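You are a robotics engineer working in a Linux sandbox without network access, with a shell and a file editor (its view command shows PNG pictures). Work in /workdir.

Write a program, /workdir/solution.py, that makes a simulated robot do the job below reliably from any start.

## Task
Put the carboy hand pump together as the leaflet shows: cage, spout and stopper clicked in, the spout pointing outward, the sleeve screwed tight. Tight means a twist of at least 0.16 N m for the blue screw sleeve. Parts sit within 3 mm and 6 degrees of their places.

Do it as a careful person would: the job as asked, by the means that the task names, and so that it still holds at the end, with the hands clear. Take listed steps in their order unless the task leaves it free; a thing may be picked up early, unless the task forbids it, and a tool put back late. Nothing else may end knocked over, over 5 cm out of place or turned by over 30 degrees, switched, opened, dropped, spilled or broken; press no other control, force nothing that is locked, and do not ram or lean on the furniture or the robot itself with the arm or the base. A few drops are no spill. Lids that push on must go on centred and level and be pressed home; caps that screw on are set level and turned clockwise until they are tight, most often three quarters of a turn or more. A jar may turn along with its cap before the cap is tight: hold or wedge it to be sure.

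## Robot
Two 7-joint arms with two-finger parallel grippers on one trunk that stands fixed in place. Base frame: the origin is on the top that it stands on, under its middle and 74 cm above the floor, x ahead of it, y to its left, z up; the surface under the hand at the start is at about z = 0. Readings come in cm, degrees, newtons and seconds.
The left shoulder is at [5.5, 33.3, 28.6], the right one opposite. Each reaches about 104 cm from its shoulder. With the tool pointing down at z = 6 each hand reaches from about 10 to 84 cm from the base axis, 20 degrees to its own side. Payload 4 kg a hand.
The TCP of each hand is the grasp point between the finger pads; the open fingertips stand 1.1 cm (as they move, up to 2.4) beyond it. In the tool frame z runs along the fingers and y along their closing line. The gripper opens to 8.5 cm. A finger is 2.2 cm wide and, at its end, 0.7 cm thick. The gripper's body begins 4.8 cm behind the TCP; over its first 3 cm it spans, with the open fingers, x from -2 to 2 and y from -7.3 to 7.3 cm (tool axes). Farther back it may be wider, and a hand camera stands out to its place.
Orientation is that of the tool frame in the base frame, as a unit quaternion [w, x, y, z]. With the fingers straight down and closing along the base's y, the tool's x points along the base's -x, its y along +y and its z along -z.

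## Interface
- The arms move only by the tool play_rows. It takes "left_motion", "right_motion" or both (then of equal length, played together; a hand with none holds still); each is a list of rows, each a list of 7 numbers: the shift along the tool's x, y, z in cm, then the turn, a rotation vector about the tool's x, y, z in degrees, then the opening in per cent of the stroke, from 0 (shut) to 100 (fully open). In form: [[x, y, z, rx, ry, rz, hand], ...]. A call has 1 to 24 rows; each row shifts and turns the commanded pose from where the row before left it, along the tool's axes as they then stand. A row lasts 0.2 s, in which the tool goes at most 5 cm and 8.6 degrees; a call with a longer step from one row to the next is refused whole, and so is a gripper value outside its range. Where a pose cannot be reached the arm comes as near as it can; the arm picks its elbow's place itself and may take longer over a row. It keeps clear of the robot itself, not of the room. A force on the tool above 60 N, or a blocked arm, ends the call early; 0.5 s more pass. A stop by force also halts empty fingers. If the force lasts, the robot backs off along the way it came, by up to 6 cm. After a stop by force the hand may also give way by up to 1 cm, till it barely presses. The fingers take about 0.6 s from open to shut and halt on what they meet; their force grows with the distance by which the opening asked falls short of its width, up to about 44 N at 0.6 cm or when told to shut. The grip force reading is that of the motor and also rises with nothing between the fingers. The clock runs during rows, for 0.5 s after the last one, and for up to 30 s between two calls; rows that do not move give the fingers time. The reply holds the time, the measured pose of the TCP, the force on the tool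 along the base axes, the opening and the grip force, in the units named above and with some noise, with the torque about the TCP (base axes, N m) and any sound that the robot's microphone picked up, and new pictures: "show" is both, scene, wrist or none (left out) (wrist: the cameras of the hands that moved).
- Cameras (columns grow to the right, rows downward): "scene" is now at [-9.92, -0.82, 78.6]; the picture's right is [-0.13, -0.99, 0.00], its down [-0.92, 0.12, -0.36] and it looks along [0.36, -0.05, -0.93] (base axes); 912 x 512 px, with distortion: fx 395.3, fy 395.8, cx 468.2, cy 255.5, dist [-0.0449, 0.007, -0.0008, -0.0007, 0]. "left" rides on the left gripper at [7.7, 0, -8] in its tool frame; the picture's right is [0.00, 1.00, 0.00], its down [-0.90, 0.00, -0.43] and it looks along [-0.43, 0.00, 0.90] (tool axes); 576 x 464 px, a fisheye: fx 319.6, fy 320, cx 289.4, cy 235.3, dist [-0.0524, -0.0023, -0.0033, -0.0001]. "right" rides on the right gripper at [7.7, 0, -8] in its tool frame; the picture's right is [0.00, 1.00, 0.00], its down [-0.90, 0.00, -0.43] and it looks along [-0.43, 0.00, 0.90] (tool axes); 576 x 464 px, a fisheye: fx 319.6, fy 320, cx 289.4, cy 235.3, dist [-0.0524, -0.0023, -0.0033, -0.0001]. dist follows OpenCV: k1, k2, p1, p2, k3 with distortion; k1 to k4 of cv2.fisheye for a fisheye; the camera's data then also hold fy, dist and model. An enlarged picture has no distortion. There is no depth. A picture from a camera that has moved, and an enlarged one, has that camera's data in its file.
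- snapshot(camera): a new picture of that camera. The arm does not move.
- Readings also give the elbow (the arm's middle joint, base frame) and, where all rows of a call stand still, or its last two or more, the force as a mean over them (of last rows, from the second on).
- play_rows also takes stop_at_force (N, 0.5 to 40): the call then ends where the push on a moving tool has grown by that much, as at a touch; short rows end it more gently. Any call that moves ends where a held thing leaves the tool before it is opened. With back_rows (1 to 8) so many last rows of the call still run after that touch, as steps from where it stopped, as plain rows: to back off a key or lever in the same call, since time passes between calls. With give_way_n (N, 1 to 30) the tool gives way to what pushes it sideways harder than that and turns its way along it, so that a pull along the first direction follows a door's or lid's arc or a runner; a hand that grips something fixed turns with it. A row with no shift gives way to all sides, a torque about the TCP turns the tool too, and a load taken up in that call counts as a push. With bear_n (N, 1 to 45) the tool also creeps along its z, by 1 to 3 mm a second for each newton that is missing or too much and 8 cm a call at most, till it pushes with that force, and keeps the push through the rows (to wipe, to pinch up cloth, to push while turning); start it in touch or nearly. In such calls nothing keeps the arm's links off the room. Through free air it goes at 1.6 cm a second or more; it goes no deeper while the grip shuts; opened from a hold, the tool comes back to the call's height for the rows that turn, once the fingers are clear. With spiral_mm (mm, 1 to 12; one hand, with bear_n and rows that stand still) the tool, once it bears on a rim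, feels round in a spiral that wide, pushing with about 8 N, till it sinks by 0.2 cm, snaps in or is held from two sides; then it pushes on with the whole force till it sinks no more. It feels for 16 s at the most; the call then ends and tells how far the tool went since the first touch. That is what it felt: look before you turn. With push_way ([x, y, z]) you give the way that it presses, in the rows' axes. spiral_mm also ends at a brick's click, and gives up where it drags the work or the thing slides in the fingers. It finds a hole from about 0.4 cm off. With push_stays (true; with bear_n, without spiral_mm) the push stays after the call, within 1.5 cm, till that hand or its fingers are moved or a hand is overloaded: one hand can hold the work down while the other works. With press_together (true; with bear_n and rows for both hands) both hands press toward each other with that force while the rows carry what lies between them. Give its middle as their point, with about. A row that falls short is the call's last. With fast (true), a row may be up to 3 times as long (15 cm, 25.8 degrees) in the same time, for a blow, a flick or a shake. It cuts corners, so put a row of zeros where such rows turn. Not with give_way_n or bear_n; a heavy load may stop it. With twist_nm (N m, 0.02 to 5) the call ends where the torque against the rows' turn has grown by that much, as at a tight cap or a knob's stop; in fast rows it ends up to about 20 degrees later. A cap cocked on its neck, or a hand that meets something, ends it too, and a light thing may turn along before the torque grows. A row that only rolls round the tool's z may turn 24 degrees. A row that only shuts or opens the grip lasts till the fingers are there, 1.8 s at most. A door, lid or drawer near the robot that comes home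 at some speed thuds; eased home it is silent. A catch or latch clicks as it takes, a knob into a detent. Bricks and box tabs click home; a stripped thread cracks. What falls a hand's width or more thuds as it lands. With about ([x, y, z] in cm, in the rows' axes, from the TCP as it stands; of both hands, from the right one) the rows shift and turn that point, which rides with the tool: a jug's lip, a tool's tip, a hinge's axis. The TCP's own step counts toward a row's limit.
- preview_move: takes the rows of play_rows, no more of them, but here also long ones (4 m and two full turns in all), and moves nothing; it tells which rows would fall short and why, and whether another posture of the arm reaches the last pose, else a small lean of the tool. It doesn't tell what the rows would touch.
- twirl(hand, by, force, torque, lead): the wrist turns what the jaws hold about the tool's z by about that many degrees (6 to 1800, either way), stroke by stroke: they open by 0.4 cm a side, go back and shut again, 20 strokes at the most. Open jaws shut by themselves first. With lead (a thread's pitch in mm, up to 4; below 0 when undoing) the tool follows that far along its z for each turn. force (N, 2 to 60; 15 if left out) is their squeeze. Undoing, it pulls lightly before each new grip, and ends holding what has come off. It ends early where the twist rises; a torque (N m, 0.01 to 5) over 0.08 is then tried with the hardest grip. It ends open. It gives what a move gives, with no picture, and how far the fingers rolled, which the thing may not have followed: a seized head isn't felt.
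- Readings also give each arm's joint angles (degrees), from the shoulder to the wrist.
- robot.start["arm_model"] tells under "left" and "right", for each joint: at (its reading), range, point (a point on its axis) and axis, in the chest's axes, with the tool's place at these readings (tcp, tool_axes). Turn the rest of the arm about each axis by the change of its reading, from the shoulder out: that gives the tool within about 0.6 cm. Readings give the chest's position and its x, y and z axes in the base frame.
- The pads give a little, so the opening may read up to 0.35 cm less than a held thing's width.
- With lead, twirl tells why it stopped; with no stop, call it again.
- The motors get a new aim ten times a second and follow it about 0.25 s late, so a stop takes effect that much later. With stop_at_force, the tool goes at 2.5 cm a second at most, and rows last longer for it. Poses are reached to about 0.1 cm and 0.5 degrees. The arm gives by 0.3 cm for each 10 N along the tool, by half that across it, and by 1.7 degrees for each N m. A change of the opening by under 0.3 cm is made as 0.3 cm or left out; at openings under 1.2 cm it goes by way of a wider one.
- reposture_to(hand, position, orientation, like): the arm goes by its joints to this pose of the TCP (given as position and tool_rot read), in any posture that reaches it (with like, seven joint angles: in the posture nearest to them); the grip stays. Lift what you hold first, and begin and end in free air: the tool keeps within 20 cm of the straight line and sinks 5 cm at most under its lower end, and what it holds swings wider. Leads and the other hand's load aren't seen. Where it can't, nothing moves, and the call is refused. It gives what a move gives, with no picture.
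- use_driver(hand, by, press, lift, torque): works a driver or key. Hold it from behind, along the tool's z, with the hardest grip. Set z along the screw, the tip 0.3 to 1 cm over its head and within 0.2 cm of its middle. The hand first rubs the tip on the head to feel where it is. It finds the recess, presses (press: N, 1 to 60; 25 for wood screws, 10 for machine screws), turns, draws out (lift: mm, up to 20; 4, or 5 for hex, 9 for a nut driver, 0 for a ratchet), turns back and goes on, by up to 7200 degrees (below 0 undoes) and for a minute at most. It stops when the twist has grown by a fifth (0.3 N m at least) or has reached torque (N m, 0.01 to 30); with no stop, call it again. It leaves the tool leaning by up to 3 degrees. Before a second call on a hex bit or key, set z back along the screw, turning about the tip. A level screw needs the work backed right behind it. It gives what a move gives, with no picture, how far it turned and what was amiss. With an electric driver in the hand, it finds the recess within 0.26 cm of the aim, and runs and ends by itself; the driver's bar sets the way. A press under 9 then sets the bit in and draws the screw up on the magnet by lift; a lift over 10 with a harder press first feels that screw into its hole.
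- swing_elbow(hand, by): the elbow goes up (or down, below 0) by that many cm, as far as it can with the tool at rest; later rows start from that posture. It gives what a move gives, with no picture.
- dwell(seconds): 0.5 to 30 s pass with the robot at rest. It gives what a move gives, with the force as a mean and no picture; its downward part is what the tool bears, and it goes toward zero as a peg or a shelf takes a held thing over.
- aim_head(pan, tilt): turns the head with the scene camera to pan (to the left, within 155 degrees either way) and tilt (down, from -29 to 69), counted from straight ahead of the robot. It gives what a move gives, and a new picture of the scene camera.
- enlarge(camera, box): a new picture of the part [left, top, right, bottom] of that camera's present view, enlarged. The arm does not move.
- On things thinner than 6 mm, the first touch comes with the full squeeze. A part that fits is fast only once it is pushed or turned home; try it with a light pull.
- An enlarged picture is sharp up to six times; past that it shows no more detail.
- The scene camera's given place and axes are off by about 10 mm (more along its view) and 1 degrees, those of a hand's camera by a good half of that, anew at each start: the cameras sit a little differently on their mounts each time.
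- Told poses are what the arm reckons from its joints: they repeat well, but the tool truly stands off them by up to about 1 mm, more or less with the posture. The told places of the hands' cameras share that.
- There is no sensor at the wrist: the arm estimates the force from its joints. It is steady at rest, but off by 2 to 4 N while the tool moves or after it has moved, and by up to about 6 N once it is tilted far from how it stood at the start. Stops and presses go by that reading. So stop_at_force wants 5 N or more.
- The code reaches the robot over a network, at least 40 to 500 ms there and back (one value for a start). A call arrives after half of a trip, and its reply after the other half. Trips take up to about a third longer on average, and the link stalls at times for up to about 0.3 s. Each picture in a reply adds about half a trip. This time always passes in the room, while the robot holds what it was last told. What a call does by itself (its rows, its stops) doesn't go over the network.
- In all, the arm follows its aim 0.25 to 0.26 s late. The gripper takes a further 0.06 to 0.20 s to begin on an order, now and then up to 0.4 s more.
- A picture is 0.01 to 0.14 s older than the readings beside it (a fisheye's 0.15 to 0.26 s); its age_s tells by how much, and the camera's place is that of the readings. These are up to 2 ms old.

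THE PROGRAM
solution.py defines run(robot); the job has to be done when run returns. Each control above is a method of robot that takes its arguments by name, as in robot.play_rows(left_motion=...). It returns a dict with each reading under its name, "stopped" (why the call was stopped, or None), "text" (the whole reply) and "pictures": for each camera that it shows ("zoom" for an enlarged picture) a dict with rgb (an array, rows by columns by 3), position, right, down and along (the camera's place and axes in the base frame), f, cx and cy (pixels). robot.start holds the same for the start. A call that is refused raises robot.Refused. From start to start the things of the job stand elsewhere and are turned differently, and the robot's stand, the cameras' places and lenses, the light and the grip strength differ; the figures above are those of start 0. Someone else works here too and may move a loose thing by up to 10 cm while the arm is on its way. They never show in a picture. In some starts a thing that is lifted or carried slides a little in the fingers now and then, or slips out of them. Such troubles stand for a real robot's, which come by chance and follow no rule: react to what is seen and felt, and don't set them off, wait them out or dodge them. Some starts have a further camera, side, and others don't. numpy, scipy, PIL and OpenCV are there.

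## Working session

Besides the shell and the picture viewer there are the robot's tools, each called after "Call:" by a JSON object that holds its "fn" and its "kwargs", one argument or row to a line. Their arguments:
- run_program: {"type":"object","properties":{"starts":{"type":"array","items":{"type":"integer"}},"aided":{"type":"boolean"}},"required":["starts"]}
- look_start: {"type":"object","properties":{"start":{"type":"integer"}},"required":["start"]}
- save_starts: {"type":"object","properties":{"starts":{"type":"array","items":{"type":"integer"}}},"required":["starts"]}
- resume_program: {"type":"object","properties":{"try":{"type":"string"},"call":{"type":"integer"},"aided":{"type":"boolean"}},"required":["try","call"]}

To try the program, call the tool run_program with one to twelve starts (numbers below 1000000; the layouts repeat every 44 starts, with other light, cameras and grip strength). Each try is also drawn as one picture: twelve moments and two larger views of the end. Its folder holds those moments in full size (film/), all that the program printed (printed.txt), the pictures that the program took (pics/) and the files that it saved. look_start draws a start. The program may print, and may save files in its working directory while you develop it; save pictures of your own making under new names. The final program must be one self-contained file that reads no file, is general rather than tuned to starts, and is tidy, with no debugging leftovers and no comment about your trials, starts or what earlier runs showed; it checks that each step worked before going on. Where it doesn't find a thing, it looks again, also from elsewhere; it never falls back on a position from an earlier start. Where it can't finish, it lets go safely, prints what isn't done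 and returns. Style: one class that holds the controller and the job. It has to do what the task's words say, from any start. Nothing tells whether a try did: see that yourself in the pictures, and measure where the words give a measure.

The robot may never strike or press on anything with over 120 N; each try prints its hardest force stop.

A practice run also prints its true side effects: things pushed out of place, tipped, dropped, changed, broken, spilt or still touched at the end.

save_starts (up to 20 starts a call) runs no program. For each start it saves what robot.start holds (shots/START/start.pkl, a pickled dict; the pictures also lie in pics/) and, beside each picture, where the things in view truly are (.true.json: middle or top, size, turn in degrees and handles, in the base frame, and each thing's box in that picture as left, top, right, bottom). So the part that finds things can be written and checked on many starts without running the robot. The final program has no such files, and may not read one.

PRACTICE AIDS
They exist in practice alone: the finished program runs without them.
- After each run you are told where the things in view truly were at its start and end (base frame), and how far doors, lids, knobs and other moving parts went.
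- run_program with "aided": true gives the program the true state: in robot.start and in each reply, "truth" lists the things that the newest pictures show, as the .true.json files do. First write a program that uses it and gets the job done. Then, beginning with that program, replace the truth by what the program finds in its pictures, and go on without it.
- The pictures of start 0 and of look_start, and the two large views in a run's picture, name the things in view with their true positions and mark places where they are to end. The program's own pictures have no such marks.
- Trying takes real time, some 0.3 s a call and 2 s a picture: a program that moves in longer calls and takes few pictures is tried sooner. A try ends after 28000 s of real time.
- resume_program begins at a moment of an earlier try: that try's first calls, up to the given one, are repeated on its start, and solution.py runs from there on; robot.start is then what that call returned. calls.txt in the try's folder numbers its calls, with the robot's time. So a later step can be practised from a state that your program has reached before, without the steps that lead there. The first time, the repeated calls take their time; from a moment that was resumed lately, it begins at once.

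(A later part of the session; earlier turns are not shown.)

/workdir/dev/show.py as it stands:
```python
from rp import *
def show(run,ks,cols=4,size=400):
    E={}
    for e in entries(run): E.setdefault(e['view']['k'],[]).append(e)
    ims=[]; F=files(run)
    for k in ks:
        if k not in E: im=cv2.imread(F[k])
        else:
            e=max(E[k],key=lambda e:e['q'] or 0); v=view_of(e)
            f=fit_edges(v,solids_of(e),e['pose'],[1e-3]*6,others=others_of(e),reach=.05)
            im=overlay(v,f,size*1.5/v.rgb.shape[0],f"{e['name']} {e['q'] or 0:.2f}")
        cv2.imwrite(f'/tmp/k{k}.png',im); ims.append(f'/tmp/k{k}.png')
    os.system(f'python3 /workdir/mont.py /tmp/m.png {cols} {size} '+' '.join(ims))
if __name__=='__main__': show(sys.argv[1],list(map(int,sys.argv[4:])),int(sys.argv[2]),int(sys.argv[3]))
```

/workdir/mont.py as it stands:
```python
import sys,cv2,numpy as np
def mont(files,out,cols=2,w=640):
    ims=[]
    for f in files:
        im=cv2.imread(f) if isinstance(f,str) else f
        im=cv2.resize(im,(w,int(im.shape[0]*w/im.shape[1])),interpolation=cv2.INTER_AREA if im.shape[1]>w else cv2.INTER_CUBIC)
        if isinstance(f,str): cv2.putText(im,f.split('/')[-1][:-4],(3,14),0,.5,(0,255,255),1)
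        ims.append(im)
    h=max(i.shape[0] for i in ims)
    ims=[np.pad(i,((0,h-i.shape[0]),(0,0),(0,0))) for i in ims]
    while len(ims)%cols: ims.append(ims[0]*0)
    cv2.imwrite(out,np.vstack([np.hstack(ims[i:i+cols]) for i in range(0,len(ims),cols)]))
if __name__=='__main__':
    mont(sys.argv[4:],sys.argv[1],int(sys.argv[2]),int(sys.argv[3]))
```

View /tmp/m.png

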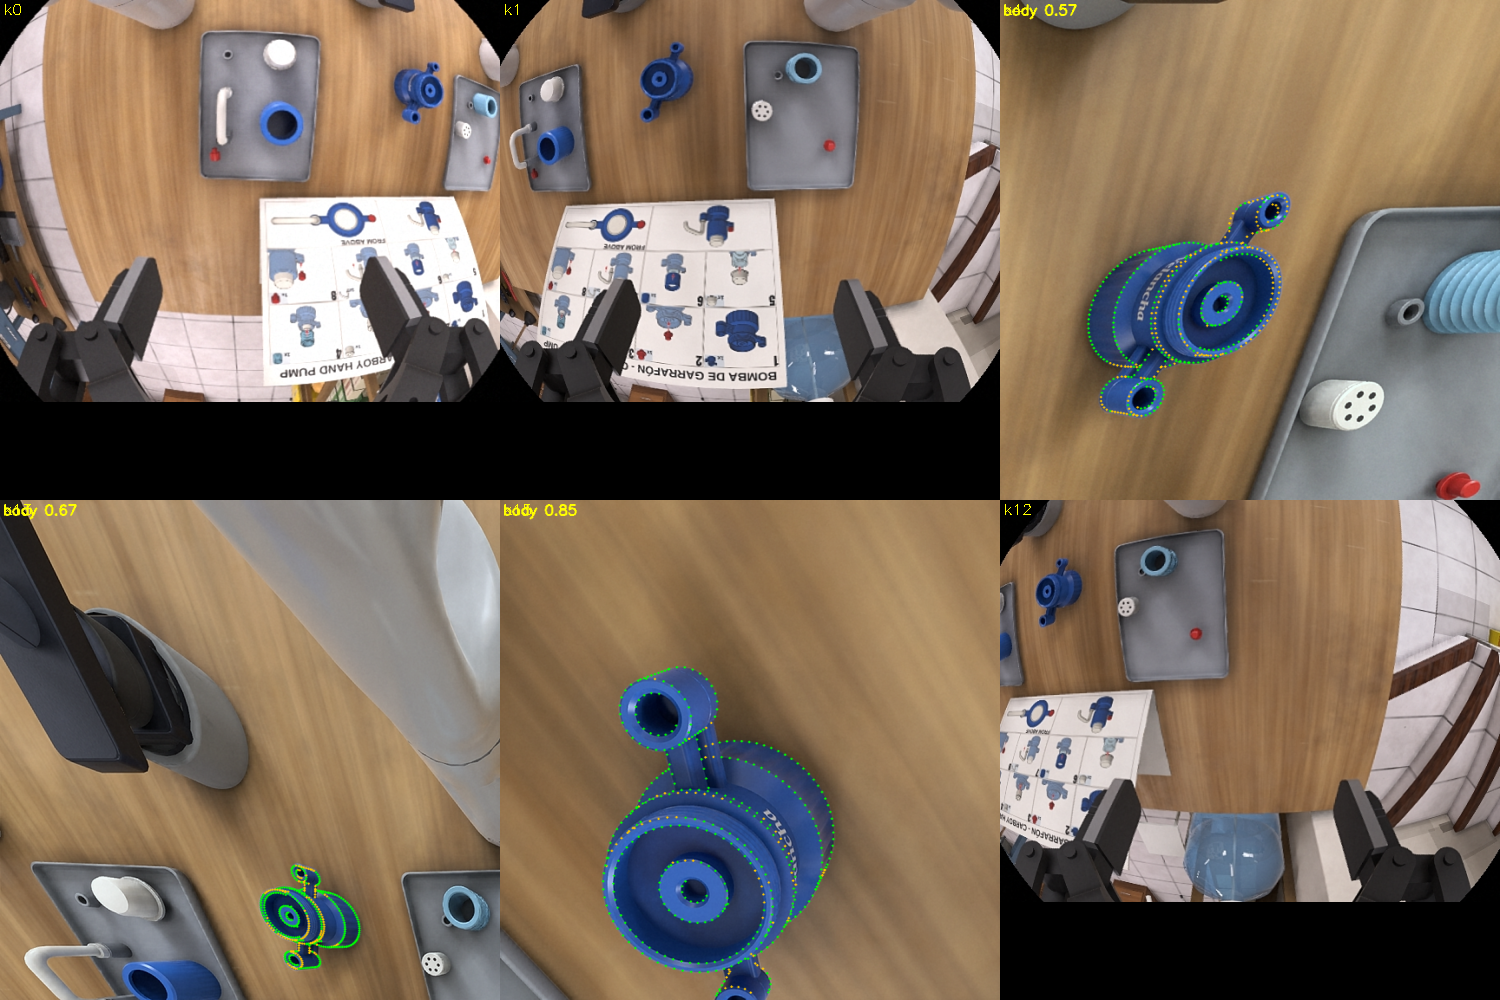

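```bash
cd /workdir; grep -v route runs/020_start1/log.txt | awk -F'[][]' '$2<620' | cut -c1-175 | sed 's/array//g; s/np.float64//g' | grep -v -e "held#" | awk 'NR<=150'
```

```text
[9] leaflet (([45., -8.]), -3) trays [(([22.5, 12.5]), 6), (([ 30., -32.]), 178)] [([54.5, -7.7], -92.0), ([29.9, -30.9], -92.0), ([22.6, 13.7], -84.0)]
[10] see#2 r body 24 [28.76 -7.16  0.04] yaw -37 lean 0 q 0.75 share 0.60 sc 60.9 err [-0.11 -0.51  0.04  0.03]
[17] see#5 l body 1 [29.37 -7.67 -0.1 ] yaw -37 lean 1 q 0.86 share 0.80 sc 66.7 err [ 0.5  -1.02 -0.1  -0.29]
[19] see#6 l body 1 [29.1  -7.58 -0.13] yaw -37 lean 1 q 0.84 share 0.76 sc 66.3 err [ 0.23 -0.93 -0.13 -0.35]
[23] see#7 l body 1 [28.71 -5.75 -0.15] yaw -37 lean 1 q 0.87 share 0.75 sc 68.4 err [-0.16  0.9  -0.15 -0.3 ]
[27] see#8 l body 1 [29.33 -7.36 -0.3 ] yaw -37 lean 0 q 0.82 share 0.64 sc 64.0 err [ 0.46 -0.71 -0.3  -0.14]
[31] see#9 l body 1 [28.39 -5.84 -0.04] yaw -38 lean 1 q 0.83 share 0.90 sc 59.1 err [-0.48  0.81 -0.04 -0.6 ]
[31] mount left [ 0.64 -0.03 -0.33  0.61  0.44  0.25] err [ 0.01 -0.03  0.04 -0.35]
[38] see#10 r body 1 [28.36 -7.13  0.31] yaw -37 lean 0 q 0.84 share 0.85 sc 73.3 err [-0.51 -0.48  0.31 -0.02]
[42] see#11 r body 1 [29.23 -6.2   0.37] yaw -37 lean 0 q 0.87 share 0.87 sc 71.1 err [ 0.36  0.45  0.37 -0.11]
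[46] see#12 r body 1 [28.47 -7.06  0.35] yaw -37 lean 0 q 0.88 share 0.86 sc 69.7 err [-0.4  -0.41  0.35 -0.13]
[49] see#13 r body 1 [28.53 -7.08  0.46] yaw -37 lean 0 q 0.85 share 0.81 sc 67.6 err [-0.34 -0.43  0.46 -0.  ]
[52] see#14 r body 1 [28.41 -6.33  0.26] yaw -37 lean 0 q 0.77 share 0.90 sc 61.7 err [-0.46  0.32  0.26  0.22]
[52] mount right [ 0.48 -0.05  0.33 -0.07  0.19 -0.11] err [-0.01 -0.02  0.04  0.11]
[52] STEP valve
[58] leaflet (([44.5, -7.5]), -3) trays [(([22.5, 13.5]), 6), (([ 30., -31.]), 0)] [([54.5, -7.7], -92.0), ([29.9, -30.9], -92.0), ([22.6, 13.7], -84.0)]
[60] see#18 r sleeve 26 [ 37.97 -25.41   0.52] yaw -0 lean 0 q 0.84 share 0.95 sc 39.9 err [-0.03 -0.01  0.07] tilt 0/0
[62] see#20 l sleeve 26 [ 39.83 -24.48   3.44] yaw 19 lean 90 q 0.54 share 0.82 sc 4.8 err [-0.7   0.12  0.34] tilt 90/0
[63] see#21 l bellows 25 [21.14 10.85  0.32] yaw 0 lean 0 q 0.90 share 0.88 sc 18.1 err [-0.17 -0.05 -0.08] tilt 0/0
[64] see#22 r spout 72 [ 27.88 -35.77   0.5 ] yaw -1 lean 0 q 0.86 share 0.58 sc 16.0 err [ 0.03 -0.18 -0.    0.75]
[65] see#23 r top 50 [ 22.22 -26.64   0.42] yaw -0 lean 0 q 0.95 share 0.94 sc 26.4 err [ 0.02 -0.04 -0.03] tilt 0/0
[66] see#24 r spout 72 [ 27.89 -35.77   0.5 ] yaw -1 lean 0 q 0.86 share 0.58 sc 17.1 err [ 0.04 -0.18 -0.    0.78]
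[67] see#25 l cage 26 [30.33  9.94  0.4 ] yaw -0 lean 0 q 0.92 share 0.54 sc 13.5 err [-0.07 -0.06 -0.  ] tilt 0/0
[68] see#26 r cage 26 [ 10.27 -71.69   1.51] yaw 174 lean 90 q 0.70 share 0.67 sc 7.8 err [-18.83 -81.69  -0.19] tilt 90/0
[69] see#27 r cage 26 [  9.92 -71.92   1.52] yaw 10 lean 90 q 0.53 share 0.58 sc 0.9 err [-19.2  -81.65  -0.18] tilt 90/0
[79] see#37 l valve 50 [27.74 19.78  0.42] yaw -0 lean 0 q 0.85 share 0.82 sc 10.5 err [-0.06 -0.02  0.02] tilt 0/0
[79] see#37 l stopper 26 [27.79 19.96  2.37] yaw -180 lean 180 q 0.62 share 0.81 sc 1.7 err [-2.41 45.46  0.17] tilt 180/90
[80] see#38 r stopper 26 [ 29.51 -26.22   1.21] yaw 46 lean 90 q 0.88 share 0.76 sc 5.6 err [ 0.01 -0.    0.01] tilt 90/90
[81] PLAN valve 36 ('right', 'cost 0.3 pitch 0', ([-0. ,  0. ,  3.8]), None, None) 0.6s
[81] PICK valve right open 2.5 pitch 0 lean 0
[89] see#40 r valve 1 [27.77 19.85  0.57] yaw -0 lean 0 q 0.93 share 0.95 sc 12.3 err [-0.04  0.05  0.17] tilt 0/0
[97] see#42 r body 1 [28.86 -6.61  0.08] yaw -37 lean 0 q 0.77 share 0.73 sc 53.8 err [-0.01  0.04  0.08  0.22]
[99] see#43 r body 1 [28.8  -6.59  0.08] yaw -37 lean 0 q 0.84 share 0.79 sc 63.5 err [-0.07  0.06  0.08  0.23]
[104] glide right STOP off [-0.01  0.04  0.58] F [-1.1 -0.5 -2.6] w 1.19
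[108] see#45 r body 1 [28.9  -6.65  0.08] yaw -37 lean 0 q 0.78 share 0.77 sc 67.4 err [ 0.03 -0.    0.08  0.14]
[109] SEAT#46 valve [-0.11  0.03  0.13  0.2  -0.36 -0.  ] q 0.85 share 0.72 ('true', ([-0.08, -0.  ,  7.1 ]), 0, 'yaw', 165.0, 'bodytilt', 0)
[109] STEP cage
[109] PLAN cage 86 ('right', 'cost 0.4 pitch 0', ([-0.  ,  0.  ,  4.13]), None, None) 0.5s
[109] PICK cage right open 4.3 pitch 0 lean 0
[113] unseen#47 cage
[115] see#49 r cage 26 [30.32 10.    0.38] yaw 0 lean 0 q 0.91 share 0.45 sc 11.5 err [-0.08  0.   -0.02] tilt 0/0
[128] see#56 r body 1 [28.84 -6.58  0.1 ] yaw -37 lean 0 q 0.80 share 0.72 sc 66.1 err [-0.03  0.07  0.1   0.13]
[130] see#57 r body 1 [28.84 -6.61  0.1 ] yaw -37 lean 0 q 0.84 share 0.78 sc 73.5 err [-0.03  0.04  0.1   0.08]
[135] glide right STOP off [-0.01  0.06  0.59] F [-0.4  0.3 -1.9] w 2.9
[139] see#59 r body 1 [28.85 -6.58  0.1 ] yaw -37 lean 0 q 0.82 share 0.85 sc 62.8 err [-0.02  0.07  0.1   0.  ]
[140] SEAT#60 cage [-0.03  0.01  0.1  -0.13  0.3   0.  ] q 0.93 share 0.52 ('true', ([-0.01,  0.06,  7.4 ]), 0, 'yaw', 56.0, 'bodytilt', 0)
[140] PLAN cage 6 ('left', 'cost 0.8 pitch 0', ([-0.  ,  0.  ,  5.37]), None, None) 0.2s
[147] see#61 l body 1 [28.96 -6.67  0.08] yaw -37 lean 0 q 0.81 share 0.83 sc 70.3 err [ 0.09 -0.02  0.08 -0.43]
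[150] glide left STOP off [ 0.05 -0.08  0.68] F [-0.9 -0.6  0.5] w 0.0
[151] bear left 12 {} moved [ 0.03 -0.05 -0.05] F [-2.2  1.6 11.8] other [ 0.9  1.4 -2.8]
[152] bear left 18 {} moved [ 0.04 -0.09 -0.06] F [-1.8  2.9 20. ] other [ 1.1  1.5 -2.8]
[153] play_rows {'bear_n': 24} ['heard: snap']
[153] bear left 24 {} moved [-0.05  0.03 -0.06] F [-4.6  3.4 24.7] other [ 0.9  1.6 -2.8]
[154] glide left  off [-0.01  0.01 -0.7 ] F [-2.3  0.3 10. ] w 0.0
[155] glide left  off [-0.07  0.11 -0.59] F [-2.3 -1.5 -0.1] w 0.0
[156] STEP bellows
[156] PLAN bellows 87 ('right', 'cost 0.0 pitch 0', ([-0.  ,  0.  ,  4.46]), None, None) 0.0s
[156] PICK bellows right open 5.8 pitch 0 lean 0
[165] unseen#62 bellows
[167] PRINT bellows: the bellows is not where it was
[167] SETBACK
[172] STEP bellows
[179] leaflet (([44.5, -7.5]), -3) trays [(([22.5, 13.5]), 6), (([ 30., -31.]), 0)] [([54.5, -7.7], -92.0), ([29.9, -30.9], -92.0), ([22.6, 13.7], -84.0)]
[180] see#67 l bellows 25 [21.17 10.83  0.32] yaw 0 lean 0 q 0.89 share 0.89 sc 17.6 err [-0.13 -0.06 -0.08] tilt 0/0
[180] PLAN bellows 87 ('right', 'cost 0.4 pitch 0', ([-0.  ,  0.  ,  4.46]), None, None) 0.0s
[180] PICK bellows right open 5.8 pitch 0 lean 0
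[187] unseen#68 bellows
[189] PRINT bellows: the bellows is not where it was
[189] SETBACK
[194] STEP bellows
[201] leaflet (([44.5, -8. ]), 0) trays [(([22.5, 13.5]), 6), (([ 30., -31.]), 0)] [([54.5, -7.7], -92.0), ([29.9, -30.9], -92.0), ([22.6, 13.7], -84.0)]
[202] see#73 r sleeve 26 [ 37.96 -25.38   0.55] yaw -0 lean 0 q 0.83 share 0.95 sc 40.4 err [-0.04  0.02  0.1 ] tilt 0/0
[203] see#74 l sleeve 26 [ 39.8  -24.37   3.45] yaw 18 lean 90 q 0.51 share 0.81 sc 2.8 err [-0.73  0.24  0.34] tilt 90/0
[204] see#75 l bellows 25 [21.15 10.83  0.31] yaw 0 lean 0 q 0.89 share 0.89 sc 17.2 err [-0.15 -0.06 -0.09] tilt 0/0
[206] see#77 r top 50 [ 22.22 -26.62   0.43] yaw -0 lean 0 q 0.95 share 0.93 sc 26.3 err [ 0.02 -0.02 -0.02] tilt 0/0
[207] see#78 r spout 72 [ 27.89 -35.75   0.5 ] yaw -1 lean 0 q 0.95 share 0.55 sc 18.7 err [ 0.03 -0.16 -0.    0.77]
[208] see#79 r spout 72 [ 27.88 -35.75   0.5 ] yaw -1 lean 0 q 0.95 share 0.59 sc 18.5 err [ 0.03 -0.16 -0.    0.77]
[209] see#80 r spout 72 [ 27.88 -35.75   0.49] yaw -1 lean 0 q 0.94 share 0.60 sc 17.8 err [ 0.03 -0.16 -0.01  0.71]
[219] see#90 r stopper 26 [ 29.5  -26.21   1.21] yaw 46 lean 90 q 0.85 share 0.71 sc 5.2 err [0.   0.01 0.01] tilt 90/90
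[220] see#91 l stopper 26 [ 73.55 -69.16   0.78] yaw 175 lean 90 q 0.51 share 0.16 sc 1.8 err [ 44.34 -43.8   -0.42] tilt 90/90
[220] PLAN bellows 87 ('right', 'cost 0.5 pitch 0', ([-0.  ,  0.  ,  4.46]), None, None) 0.0s
[220] PICK bellows right open 5.8 pitch 0 lean 0
[227] see#92 r bellows 1 [21.12 10.8   0.27] yaw 0 lean 0 q 0.56 share 0.94 sc 8.0 err [-0.18 -0.1  -0.13] tilt 0/0
[235] see#94 r body 1 [28.9  -6.62  0.09] yaw -37 lean 0 q 0.82 share 0.64 sc 61.4 err [0.04 0.03 0.09 0.34]
[237] see#95 r body 1 [28.91 -6.61  0.08] yaw -36 lean 0 q 0.86 share 0.64 sc 64.8 err [0.04 0.04 0.08 0.52]
[242] glide right STOP off [0.02 0.04 0.52] F [ 0.6 -0.4 -1.7] w 4.46
[246] see#97 r body 1 [28.92 -6.64  0.09] yaw -37 lean 0 q 0.80 share 0.79 sc 58.1 err [ 0.05  0.01  0.09 -0.03]
[247] SEAT#98 bellows [-0.02  0.07 -0.03  1.02 -1.84 -0.  ] q 0.63 share 0.83 ('true', ([0.07, 0.12, 8.3 ]), 0, 'yaw', 22.0, 'bodytilt', 0)
[247] STEP top
[247] PLAN top 70 ('left', 'cost 0.5 pitch 15', ([0.09, 0.  , 3.97]), None, None) 0.0s
[247] PICK top left open 5.4 pitch 15 lean 15
[256] see#99 l top 1 [ 22.2  -26.65   0.53] yaw 0 lean 0 q 0.80 share 0.92 sc 15.6 err [-0.   -0.05  0.08] tilt 0/0
[264] see#101 l body 1 [29.03 -6.67  0.09] yaw -38 lean 0 q 0.80 share 0.57 sc 50.1 err [ 0.16 -0.01  0.09 -0.62]
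[266] see#102 l body 1 [29.01 -6.68  0.1 ] yaw -37 lean 0 q 0.80 share 0.51 sc 44.6 err [ 0.14 -0.03  0.1  -0.38]
[271] glide left STOP off [ 0.06 -0.05  0.5 ] F [ 0.  -0.2  1.6] w 4.09
[275] see#104 l body 1 [29.   -6.66  0.08] yaw -38 lean 0 q 0.73 share 0.64 sc 39.9 err [ 0.13 -0.01  0.08 -0.63]
[276] SEAT#105 top [ 0.03 -0.03 -0.    0.23  0.41  0.  ] q 0.86 share 0.81 ('true', ([ 0.07,  0.12, 11.7 ]), 0, 'yaw', 149.0, 'bodytilt', 0)
[276] STEP sleeve
[276] PLAN sleeve 80 ('right', 'cost 0.3 pitch 0', ([-0.  ,  0.  ,  4.47]), None, None) 0.5s
[276] PICK sleeve right open 7.3 pitch 0 lean 0
[283] see#106 r sleeve 1 [ 38.05 -25.37   0.56] yaw -0 lean 0 q 0.85 share 0.91 sc 43.4 err [0.05 0.03 0.11] tilt 0/0
[292] see#108 r body 1 [28.92 -6.63  0.07] yaw -37 lean 1 q 0.73 share 0.69 sc 52.2 err [ 0.06  0.02  0.07 -0.12]
[294] see#109 r body 1 [28.94 -6.58  0.05] yaw -37 lean 1 q 0.76 share 0.67 sc 57.1 err [ 0.07  0.07  0.05 -0.2 ]
[300] glide right STOP off [-0.1  -0.07  0.66] F [-0.6 -1.3  0.4] w 6.01
[304] see#111 r body 1 [28.81 -6.68  0.09] yaw -37 lean 0 q 0.79 share 0.78 sc 68.2 err [-0.05 -0.03  0.09  0.33]
[305] SEAT#112 sleeve [ 0.03  0.04  0.07  0.42 -0.13  0.  ] q 0.87 share 0.83 ('true', ([ 0.06, -0.02,  9.6 ]), 0, 'yaw', -166.0, 'bodytilt', 0)
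[310] see#113 r body 1 [28.8  -6.68  0.1 ] yaw -37 lean 0 q 0.78 share 0.91 sc 67.9 err [-0.07 -0.03  0.1   0.03]
[314] bear right 7 {} moved [ 0.15  0.02 -0.22] F [1.5 1.  5.8] other [-1.8 -0.3 -1.1]
[316] glide right  off [-0.13 -0.04 -0.32] F [-1.7 -1.3 -1.9] w 6.96
[317] see#114 r body 1 [29.05 -6.62  0.02] yaw -42 lean 0 q 0.68 share 0.65 sc 58.1 err [-0.04 -0.11  0.02  0.9 ]
[317] see#114 r body 24 [29.08 -6.61 -0.04] yaw -42 lean 0 q 0.72 share 0.76 sc 60.0 err [-0.02 -0.09 -0.04  0.88]
[317] RUN False 6.749295120674627 [29.1, -6.6, 9.3]
[325] see#115 r body 1 [29.08 -6.56  0.03] yaw -43 lean 0 q 0.73 share 0.88 sc 63.9 err [-0.02 -0.04  0.03  0.21]
[329] bear right 7 {} moved [ 0.05  0.03 -0.24] F [-1.3  0.3  8. ] other [-1.7 -0.2 -1.3]
[331] glide right  off [-0.02 -0.09 -0.37] F [ 0.3  0.4 -1.3] w 7.1
[332] see#116 r body 1 [29.13 -6.6   0.01] yaw -44 lean 0 q 0.74 share 0.78 sc 55.7 err [ 0.02 -0.1   0.01  0.8 ]
[332] RUN False 6.525467224695259 [29.1, -6.6, 9.1]
[340] see#117 r body 1 [29.11 -6.55  0.08] yaw -45 lean 0 q 0.77 share 0.90 sc 69.7 err [-0.   -0.04  0.08  0.24]
[344] bear right 7 {} moved [ 0.1   0.05 -0.2 ] F [1.8 0.2 5.4] other [-2.   0.  -0.9]
[346] glide right  off [-0.13 -0.03 -0.31] F [ 1.7  1.4 -3.2] w 7.1
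[347] see#118 r body 1 [29.28 -6.6   0.06] yaw -48 lean 0 q 0.73 share 0.72 sc 54.5 err [ 0.06 -0.01  0.06 -0.03]
[347] RUN False 6.303189712871201 [29.3, -6.6, 8.9]
[355] see#119 r body 1 [29.21 -6.61  0.08] yaw -48 lean 0 q 0.83 share 0.90 sc 71.3 err [-0.01 -0.02  0.08 -0.4 ]
[359] bear right 7 {} moved [ 0.08  0.03 -0.27] F [-1.2 -1.5  6.5] other [-2.1  0.  -1. ]
[361] glide right  off [-0.11 -0.08 -0.23] F [-1.7  0.9 -1.5] w 7.1
[362] see#120 r body 1 [29.2  -6.45  0.06] yaw -52 lean 0 q 0.64 share 0.64 sc 48.1 err [ 0.02 -0.    0.06  5.71]
[362] see#120 r body 24 [29.19 -6.43 -0.01] yaw -57 lean 0 q 0.75 share 0.79 sc 57.0 err [ 0.01  0.02 -0.01  0.65]
[362] RUN False 6.085649361366005 [29.2, -6.5, 8.7]
[370] see#121 r body 1 [29.18 -6.42  0.07] yaw -58 lean 0 q 0.73 share 0.90 sc 64.9 err [0.   0.03 0.07 0.23]
[374] bear right 7 {} moved [ 0.07 -0.08 -0.04] F [ 0.8 -1.6  7. ] other [-2.2 -0.1 -1.2]
[376] glide right  off [-0.06  0.03 -0.27] F [ 0.8 -0.2 -3.5] w 7.1
[377] see#122 r body 1 [29.3  -6.56  0.11] yaw -62 lean 0 q 0.63 share 0.60 sc 46.2 err [  0.05   0.07   0.11 -95.56]
[377] see#122 r body 24 [29.3  -6.58  0.07] yaw 34 lean 0 q 0.79 share 0.79 sc 64.8 err [0.04 0.05 0.07 0.08]
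[377] RUN True 6.084109853728908 [29.3, -6.6, 8.7]
[377] PLAN sleeve 2 ('left', 'cost 2.5 pitch 0', ([-0.  ,  0.  ,  4.67]), ([ 0., -0., 75.]), 6) 3.1s
[381] see#123 r body 1 [29.3  -6.62  0.1 ] yaw 34 lean 0 q 0.81 share 0.88 sc 70.9 err [0.05 0.01 0.1  0.08]
[387] glide right  off [-0.01 -0.09 -0.02] F [ 0.1 -0.1 -2.9] w 5.97
[390] see#124 r body 1 [29.35 -6.66  0.11] yaw 109 lean 0 q 0.78 share 0.88 sc 62.0 err [0.02 0.03 0.11 0.24]
[390] MOVED [ 0.06 -0.08  0.04 -0.08  0.07  0.17]
[390] PLAN sleeve 2 ('left', 'cost 1.1 pitch 0', ([-0.  ,  0.  ,  4.67]), None, 6) 0.2s
[396] see#125 r body 1 [29.33 -6.61 -0.  ] yaw 109 lean 0 q 0.82 share 0.70 sc 47.3 err [-0.01  0.08 -0.    0.35]
[404] see#126 l body 1 [29.37 -6.65  0.01] yaw 110 lean 0 q 0.80 share 0.86 sc 65.6 err [ 0.03  0.04  0.01 -0.49]
[414] WIND True [(3, -0.6, 0.28, -0.05), (8, -0.5, 0.2, -0.09), (8, -0.2, 0.32, -0.18), (8, 2.7, 0.93, -0.54), (3, 4.6, 0.92, -0.53)]
[415] glide left  off [-0.31 -0.03 -0.13] F [-0.1 -0.6  0.1] w 7.59
[419] see#127 l body 1 [29.51 -6.49  0.03] yaw 106 lean 0 q 0.80 share 0.77 sc 63.7 err [-0.01  0.    0.03 -0.78]
[420] SEAT#128 sleeve [ 0.09  0.    0.13  0.29 -0.34  0.  ] q 0.74 share 0.81 ('true', ([ 0.1 , -0.01,  8.7 ]), 0, 'yaw', -166.0, 'bodytilt', 0)
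[420] STEP spout
[420] PLAN spout 43 ('right', 'cost 3.3 pitch 15', ([0.14, 0.  , 6.85]), ([ -0.,   0., 165.]), 4) 1.2s
[428] see#129 l body 1 [29.57 -6.53  0.06] yaw 107 lean 0 q 0.79 share 0.87 sc 57.5 err [ 0.05 -0.04  0.06 -0.47]
[435] glide left  off [ 0.   -0.04  0.03] F [-0.6 -0.3 -1.4] w 6.01
```

```bash
cd /workdir; cat > lg <<'E'
#!/bin/bash
# lg RUN from to [grep-v pattern]
awk -F'[][]' -v a=$2 -v b=$3 '$2>=a && $2<=b' /workdir/runs/$1/log.txt | sed 's/array//g; s/np.float64//g; s/  */ /g; s/\[ /[/g; s/ \]/]/g' | grep -v -E "${4:-route|held#}" | cut -c1-${W:-150}
E
chmod +x lg; ./lg 020_start1 436 640 'held#|leaflet' | head -70; cd dev; python3 show.py 020_start1 3 450 47 62 92 122 26 27
```

```text
[438] see#130 l body 1 [29.54 -6.61 0.07] yaw -89 lean 0 q 0.75 share 0.85 sc 53.4 err [0.05 -0.03 0.07 0.25]
[438] MOVED [0.03 -0.12 0.04 0.12 0.05 0.02]
[438] PLAN spout 41 ('right', 'cost 1.4 pitch 15', ([0.14, 0. , 6.85]), None, 4) 0.0s
[438] PICK spout right open 2.5 pitch 15 lean 15
[438] route left [27.99 32.87 36.] [0 -13 0 108 0 85 50] 2 0.1s
[442] route right [28.85 -35.55 13.19] [27 20 42 128 -13 52 -158] 2 0.1s
[446] see#131 r spout 1 [27.91 -35.65 0.52] yaw -1 lean 0 q 0.96 share 0.78 sc 17.1 err [0.06 -0.06 0.02 0.68]
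[451] PRINT spout: the spout cannot be brought to its seat
[451] SETBACK
[453] route right [28.63 -35.46 12.09] [-36 42 -47 113 23 72 150] 2 0.2s
[460] glide right off [-0.13 0.07 0.73] F [-2.1 2.6 21.3] w 1.19
[461] glide right STOP off [0. 0. 3.26] F [1.3 0.7 -0.3] w 1.19
[464] see#134 r spout 1 [27.58 -35.7 0.52] yaw -3 lean 0 q 0.70 share 0.72 sc 11.0 err [-0.27 0.03 0.02 0.22]
[464] see#134 r spout 72 [27.58 -35.71 0.51] yaw -3 lean 0 q 0.70 share 0.63 sc 10.9 err [-0.27 0.03 0.01 0.23]
[464] PUT [27.91 -35.65 0.52] 0
[465] STEP spout
[465] PLAN spout 41 ('right', 'cost 1.7 pitch 15', ([0.14, 0. , 6.85]), None, 4) 0.0s
[465] PICK spout right open 2.5 pitch 15 lean 15
[466] route right [28.56 -35.5 13.22] [28 20 42 128 -13 52 -159] 4 0.1s
[474] see#135 r spout 1 [27.84 -35.7 0.54] yaw -3 lean 0 q 0.96 share 0.72 sc 17.4 err [-0.01 0.04 0.04 0.07]
[479] PRINT spout: the spout cannot be brought to its seat
[479] SETBACK
[481] route right [30.24 -35.83 9.99] [26 42 47 115 -22 68 -148] 2 0.0s
[485] glide right off [-0.02 0.03 0.71] F [0.5 0.1 17.1] w 1.19
[486] glide right STOP off [0.01 0.01 3.25] F [1.4 -0.4 -1.] w 1.19
[489] see#138 r spout 1 [27.58 -35.67 0.55] yaw -1 lean 0 q 0.66 share 0.71 sc 8.8 err [-0.37 -0.08 0.05 0.95]
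[489] see#138 r spout 72 [34.05 -35.78 0.51] yaw 179 lean 0 q 0.86 share 0.63 sc 9.2 err [6.1 -0.19 0.01 -179.04]
[489] PUT [27.84 -35.7 0.54] 0
[490] STEP spout
[490] route left [27.93 18.88 36.] [33 -7 0 103 0 84 148] 2 0.0s
[493] route right [27.93 -18.88 36.] [32 -7 0 103 0 84 148] 2 0.1s
[500] see#141 r spout 72 [27.97 -35.74 0.5] yaw -1 lean 0 q 0.93 share 0.65 sc 17.6 err [0.01 -0.15 -0. 0.78]
[501] see#142 r spout 72 [27.96 -35.75 0.5] yaw -1 lean 0 q 0.95 share 0.60 sc 18.0 err [0.01 -0.16 0. 0.74]
[510] see#151 r stopper 26 [29.66 -26.37 1.19] yaw 46 lean 90 q 0.89 share 0.73 sc 5.7 err [0.06 -0.05 -0.01] tilt 90/90
[511] PLAN spout 41 ('right', 'cost 1.6 pitch 15', ([0.14, 0. , 6.85]), None, 4) 0.0s
[511] PICK spout right open 2.5 pitch 15 lean 15
[511] route left [27.99 32.87 36.] [0 -13 0 108 0 85 50] 2 0.0s
[514] route right [28.93 -35.54 13.19] [27 21 41 128 -13 52 -158] 2 0.1s
[520] see#153 r spout 1 [27.94 -35.64 0.52] yaw -1 lean 0 q 0.95 share 0.77 sc 17.0 err [-0.01 -0.05 0.02 0.76]
[525] PRINT spout: the spout cannot be brought to its seat
[525] SETBACK
[527] route right [30.07 -35.59 11.73] [27 40 49 114 -21 71 -149] 2 0.0s
[532] glide right STOP off [-0.04 0.06 1.66] F [0.3 0.2 -2.] w 1.19
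[535] see#156 r spout 1 [27.56 -35.6 0.54] yaw -2 lean 0 q 0.50 share 0.67 sc 5.7 err [-0.6 -0.01 0.04 -0.34]
[535] see#156 r spout 72 [27.56 -35.6 0.51] yaw -2 lean 0 q 0.51 share 0.59 sc 6.0 err [-0.6 -0.01 0.01 -0.37]
[535] PUT [27.94 -35.64 0.52] 0
[536] STEP spout
[536] PLAN spout 41 ('right', 'cost 2.2 pitch 15', ([0.14, -0. , 6.85]), None, 4) 0.0s
[536] PICK spout right open 2.5 pitch 15 lean 15
[537] route right [27.71 -35.47 13.51] [-6 16 0 129 1 50 3] 2 0.1s
[541] see#157 r spout 1 [27.5 -35.49 0.52] yaw -2 lean 0 q 0.62 share 0.53 sc 4.6 err [-0.65 0.1 0.02 -0.28]
[541] see#157 r spout 72 [27.52 -35.5 0.51] yaw -2 lean 0 q 0.60 share 0.48 sc 4.1 err [-0.64 0.09 0.01 -0.27]
[546] PRINT spout: the spout cannot be brought to its seat
[546] SETBACK
[550] glide right STOP off [-0.11 0.03 4.4] F [-0.5 -0.9 -1.3] w 1.19
[553] STEP spout
[553] route left [27.93 18.88 36.] [33 -7 0 103 0 84 148] 2 0.0s
[556] route right [27.93 -18.88 36.] [32 -7 0 103 0 84 148] 2 0.0s
[574] route left [27.99 32.87 36.] [0 -13 0 108 0 85 50] 2 0.0s
[576] route right [53.6 -8.08 36.27] [18 34 -22 52 12 96 145] 2 0.0s
[585] route right [28.01 -32.86 36.] [0 -13 0 108 0 85 50] 2 0.1s
[588] route left [53.56 12.06 36.27] [12 31 -24 57 12 94 148] 2 0.0s
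[595] route left [27.99 32.87 36.] [0 -13 0 108 0 85 50] 2 0.0s
[598] route right [29.53 -39.29 35.82] [-69 -12 -41 104 -8 85 -150] 2 0.0s
[603] see#187 r spout 72 [34.5 -35.95 0.5] yaw 177 lean 0 q 0.51 share 0.57 sc 1.7 err [6.45 -0.26 -0. 179.28]
[604] see#188 r spout 72 [34.79 -35.96 0.5] yaw 177 lean 0 q 0.65 share 0.54 sc 4.4 err [6.74 -0.27 -0. 178.77]
[605] see#189 r spout 72 [34.56 -35.94 0.5] yaw 177 lean 0 q 0.52 share 0.59 sc 2.0 err [6.51 -0.25 -0. 179.22]
[612] PLAN spout 59 ('right', 'cost 2.5 pitch 0', ([-0. , 0. , 6.8]), None, 4) 0.6s
[612] PICK spout right open 2.5 pitch 0 lean 0
[613] route right [34.82 -35.84 13.5] [-6 14 0 129 0 37 3] 2 0.1s
```

View /tmp/m.png

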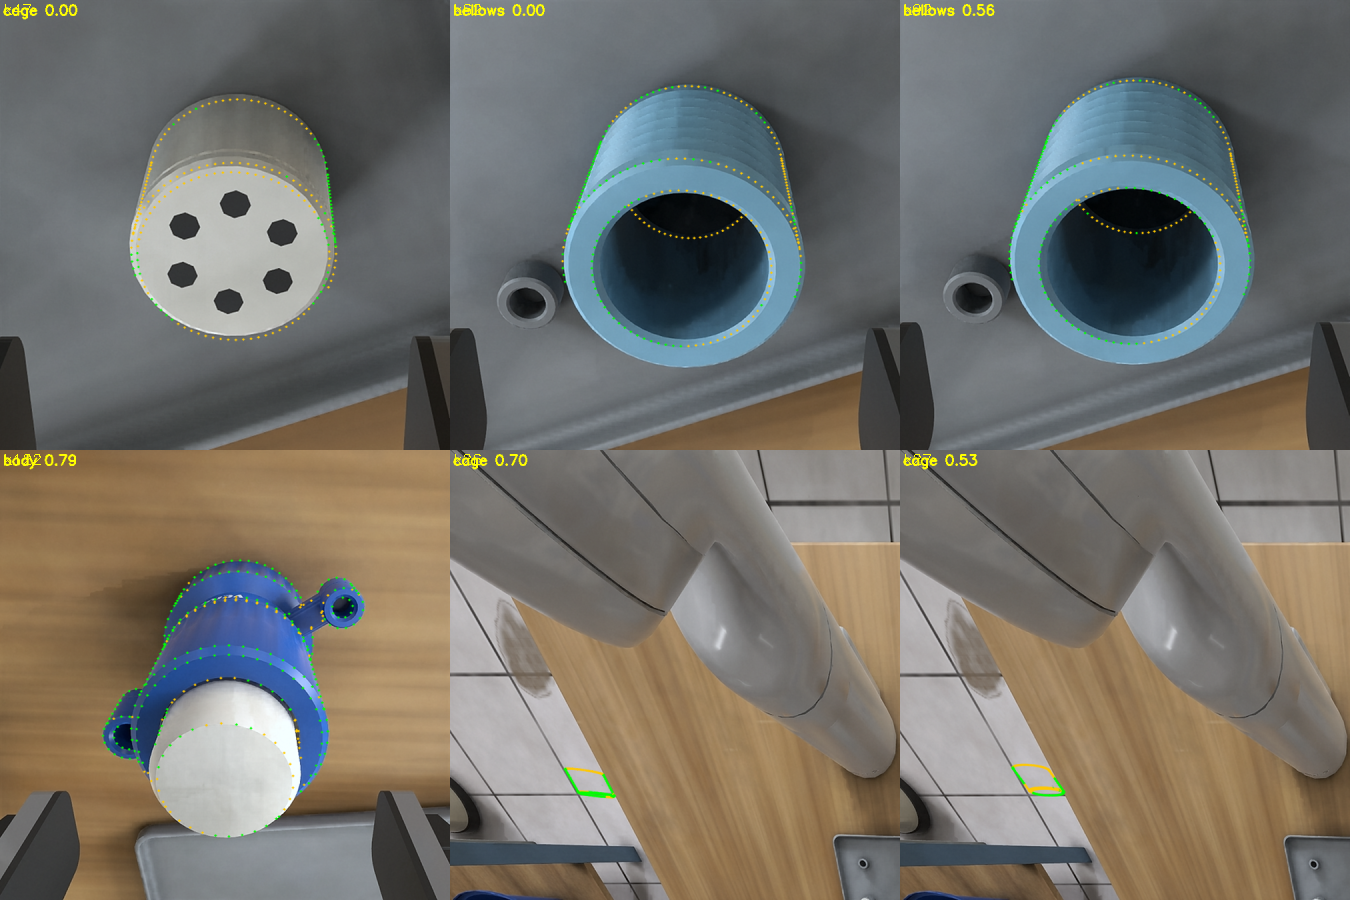

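```bash
cd /workdir; ./lg 020_start1 446 490 'see#|route|leaflet' ; sed -n '450,466p' runs/020_start1/calls.txt | cut -c1-200; cd dev; python3 show.py 020_start1 3 450 131 132 133 134 137 138
```

```text
[451] held#132 spout w 1.19 (([-0.34, 0.05, -0.93, -0.54, -17.91, -2.12]), 'q 0.70', 'err [0.63 -0.02 0.81 1.59]')
[451] PRINT spout: the spout cannot be brought to its seat
[451] SETBACK
[459] held#133 spout w 1.19 (([0.74, 0.07, -0.57, 0.11, 1.44, 1.77]), 'q 0.68', 'err [-0.54 0.14 3.62 0.14]')
[460] glide right off [-0.13 0.07 0.73] F [-2.1 2.6 21.3] w 1.19
[461] glide right STOP off [0. 0. 3.26] F [1.3 0.7 -0.3] w 1.19
[464] PUT [27.91 -35.65 0.52] 0
[465] STEP spout
[465] PLAN spout 41 ('right', 'cost 1.7 pitch 15', ([0.14, 0. , 6.85]), None, 4) 0.0s
[465] PICK spout right open 2.5 pitch 15 lean 15
[479] held#136 spout w 1.19 (([0.4 , 0.1 , -1.44, 0.1 , -16.28, -0.7]), 'q 0.63', 'err [0.04 0.17 1.53 -0.24]')
[479] PRINT spout: the spout cannot be brought to its seat
[479] SETBACK
[484] held#137 spout w 1.19 (([-0.04, -0.03, -0.04, -0.11, 0.08, -0.04]), 'q 0.72', 'err [-0.59 0.1 3.46 -0.01]')
[485] glide right off [-0.02 0.03 0.71] F [0.5 0.1 17.1] w 1.19
[486] glide right STOP off [0.01 0.01 3.25] F [1.4 -0.4 -1.] w 1.19
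[489] PUT [27.84 -35.7 0.54] 0
[490] STEP spout
450 794.8 s play_rows
451 794.9 s enlarge
452 796.6 s play_rows
453 798.0 s play_rows
454 802.2 s reposture_to
455 806.2 s reposture_to
456 810.1 s reposture_to
457 814.1 s reposture_to
458 818.1 s reposture_to
459 818.2 s enlarge
460 819.9 s play_rows
461 820.9 s play_rows
462 822.1 s play_rows
463 823.7 s play_rows
464 823.8 s enlarge
465 825.7 s play_rows
466 827.5 s play_rows
```

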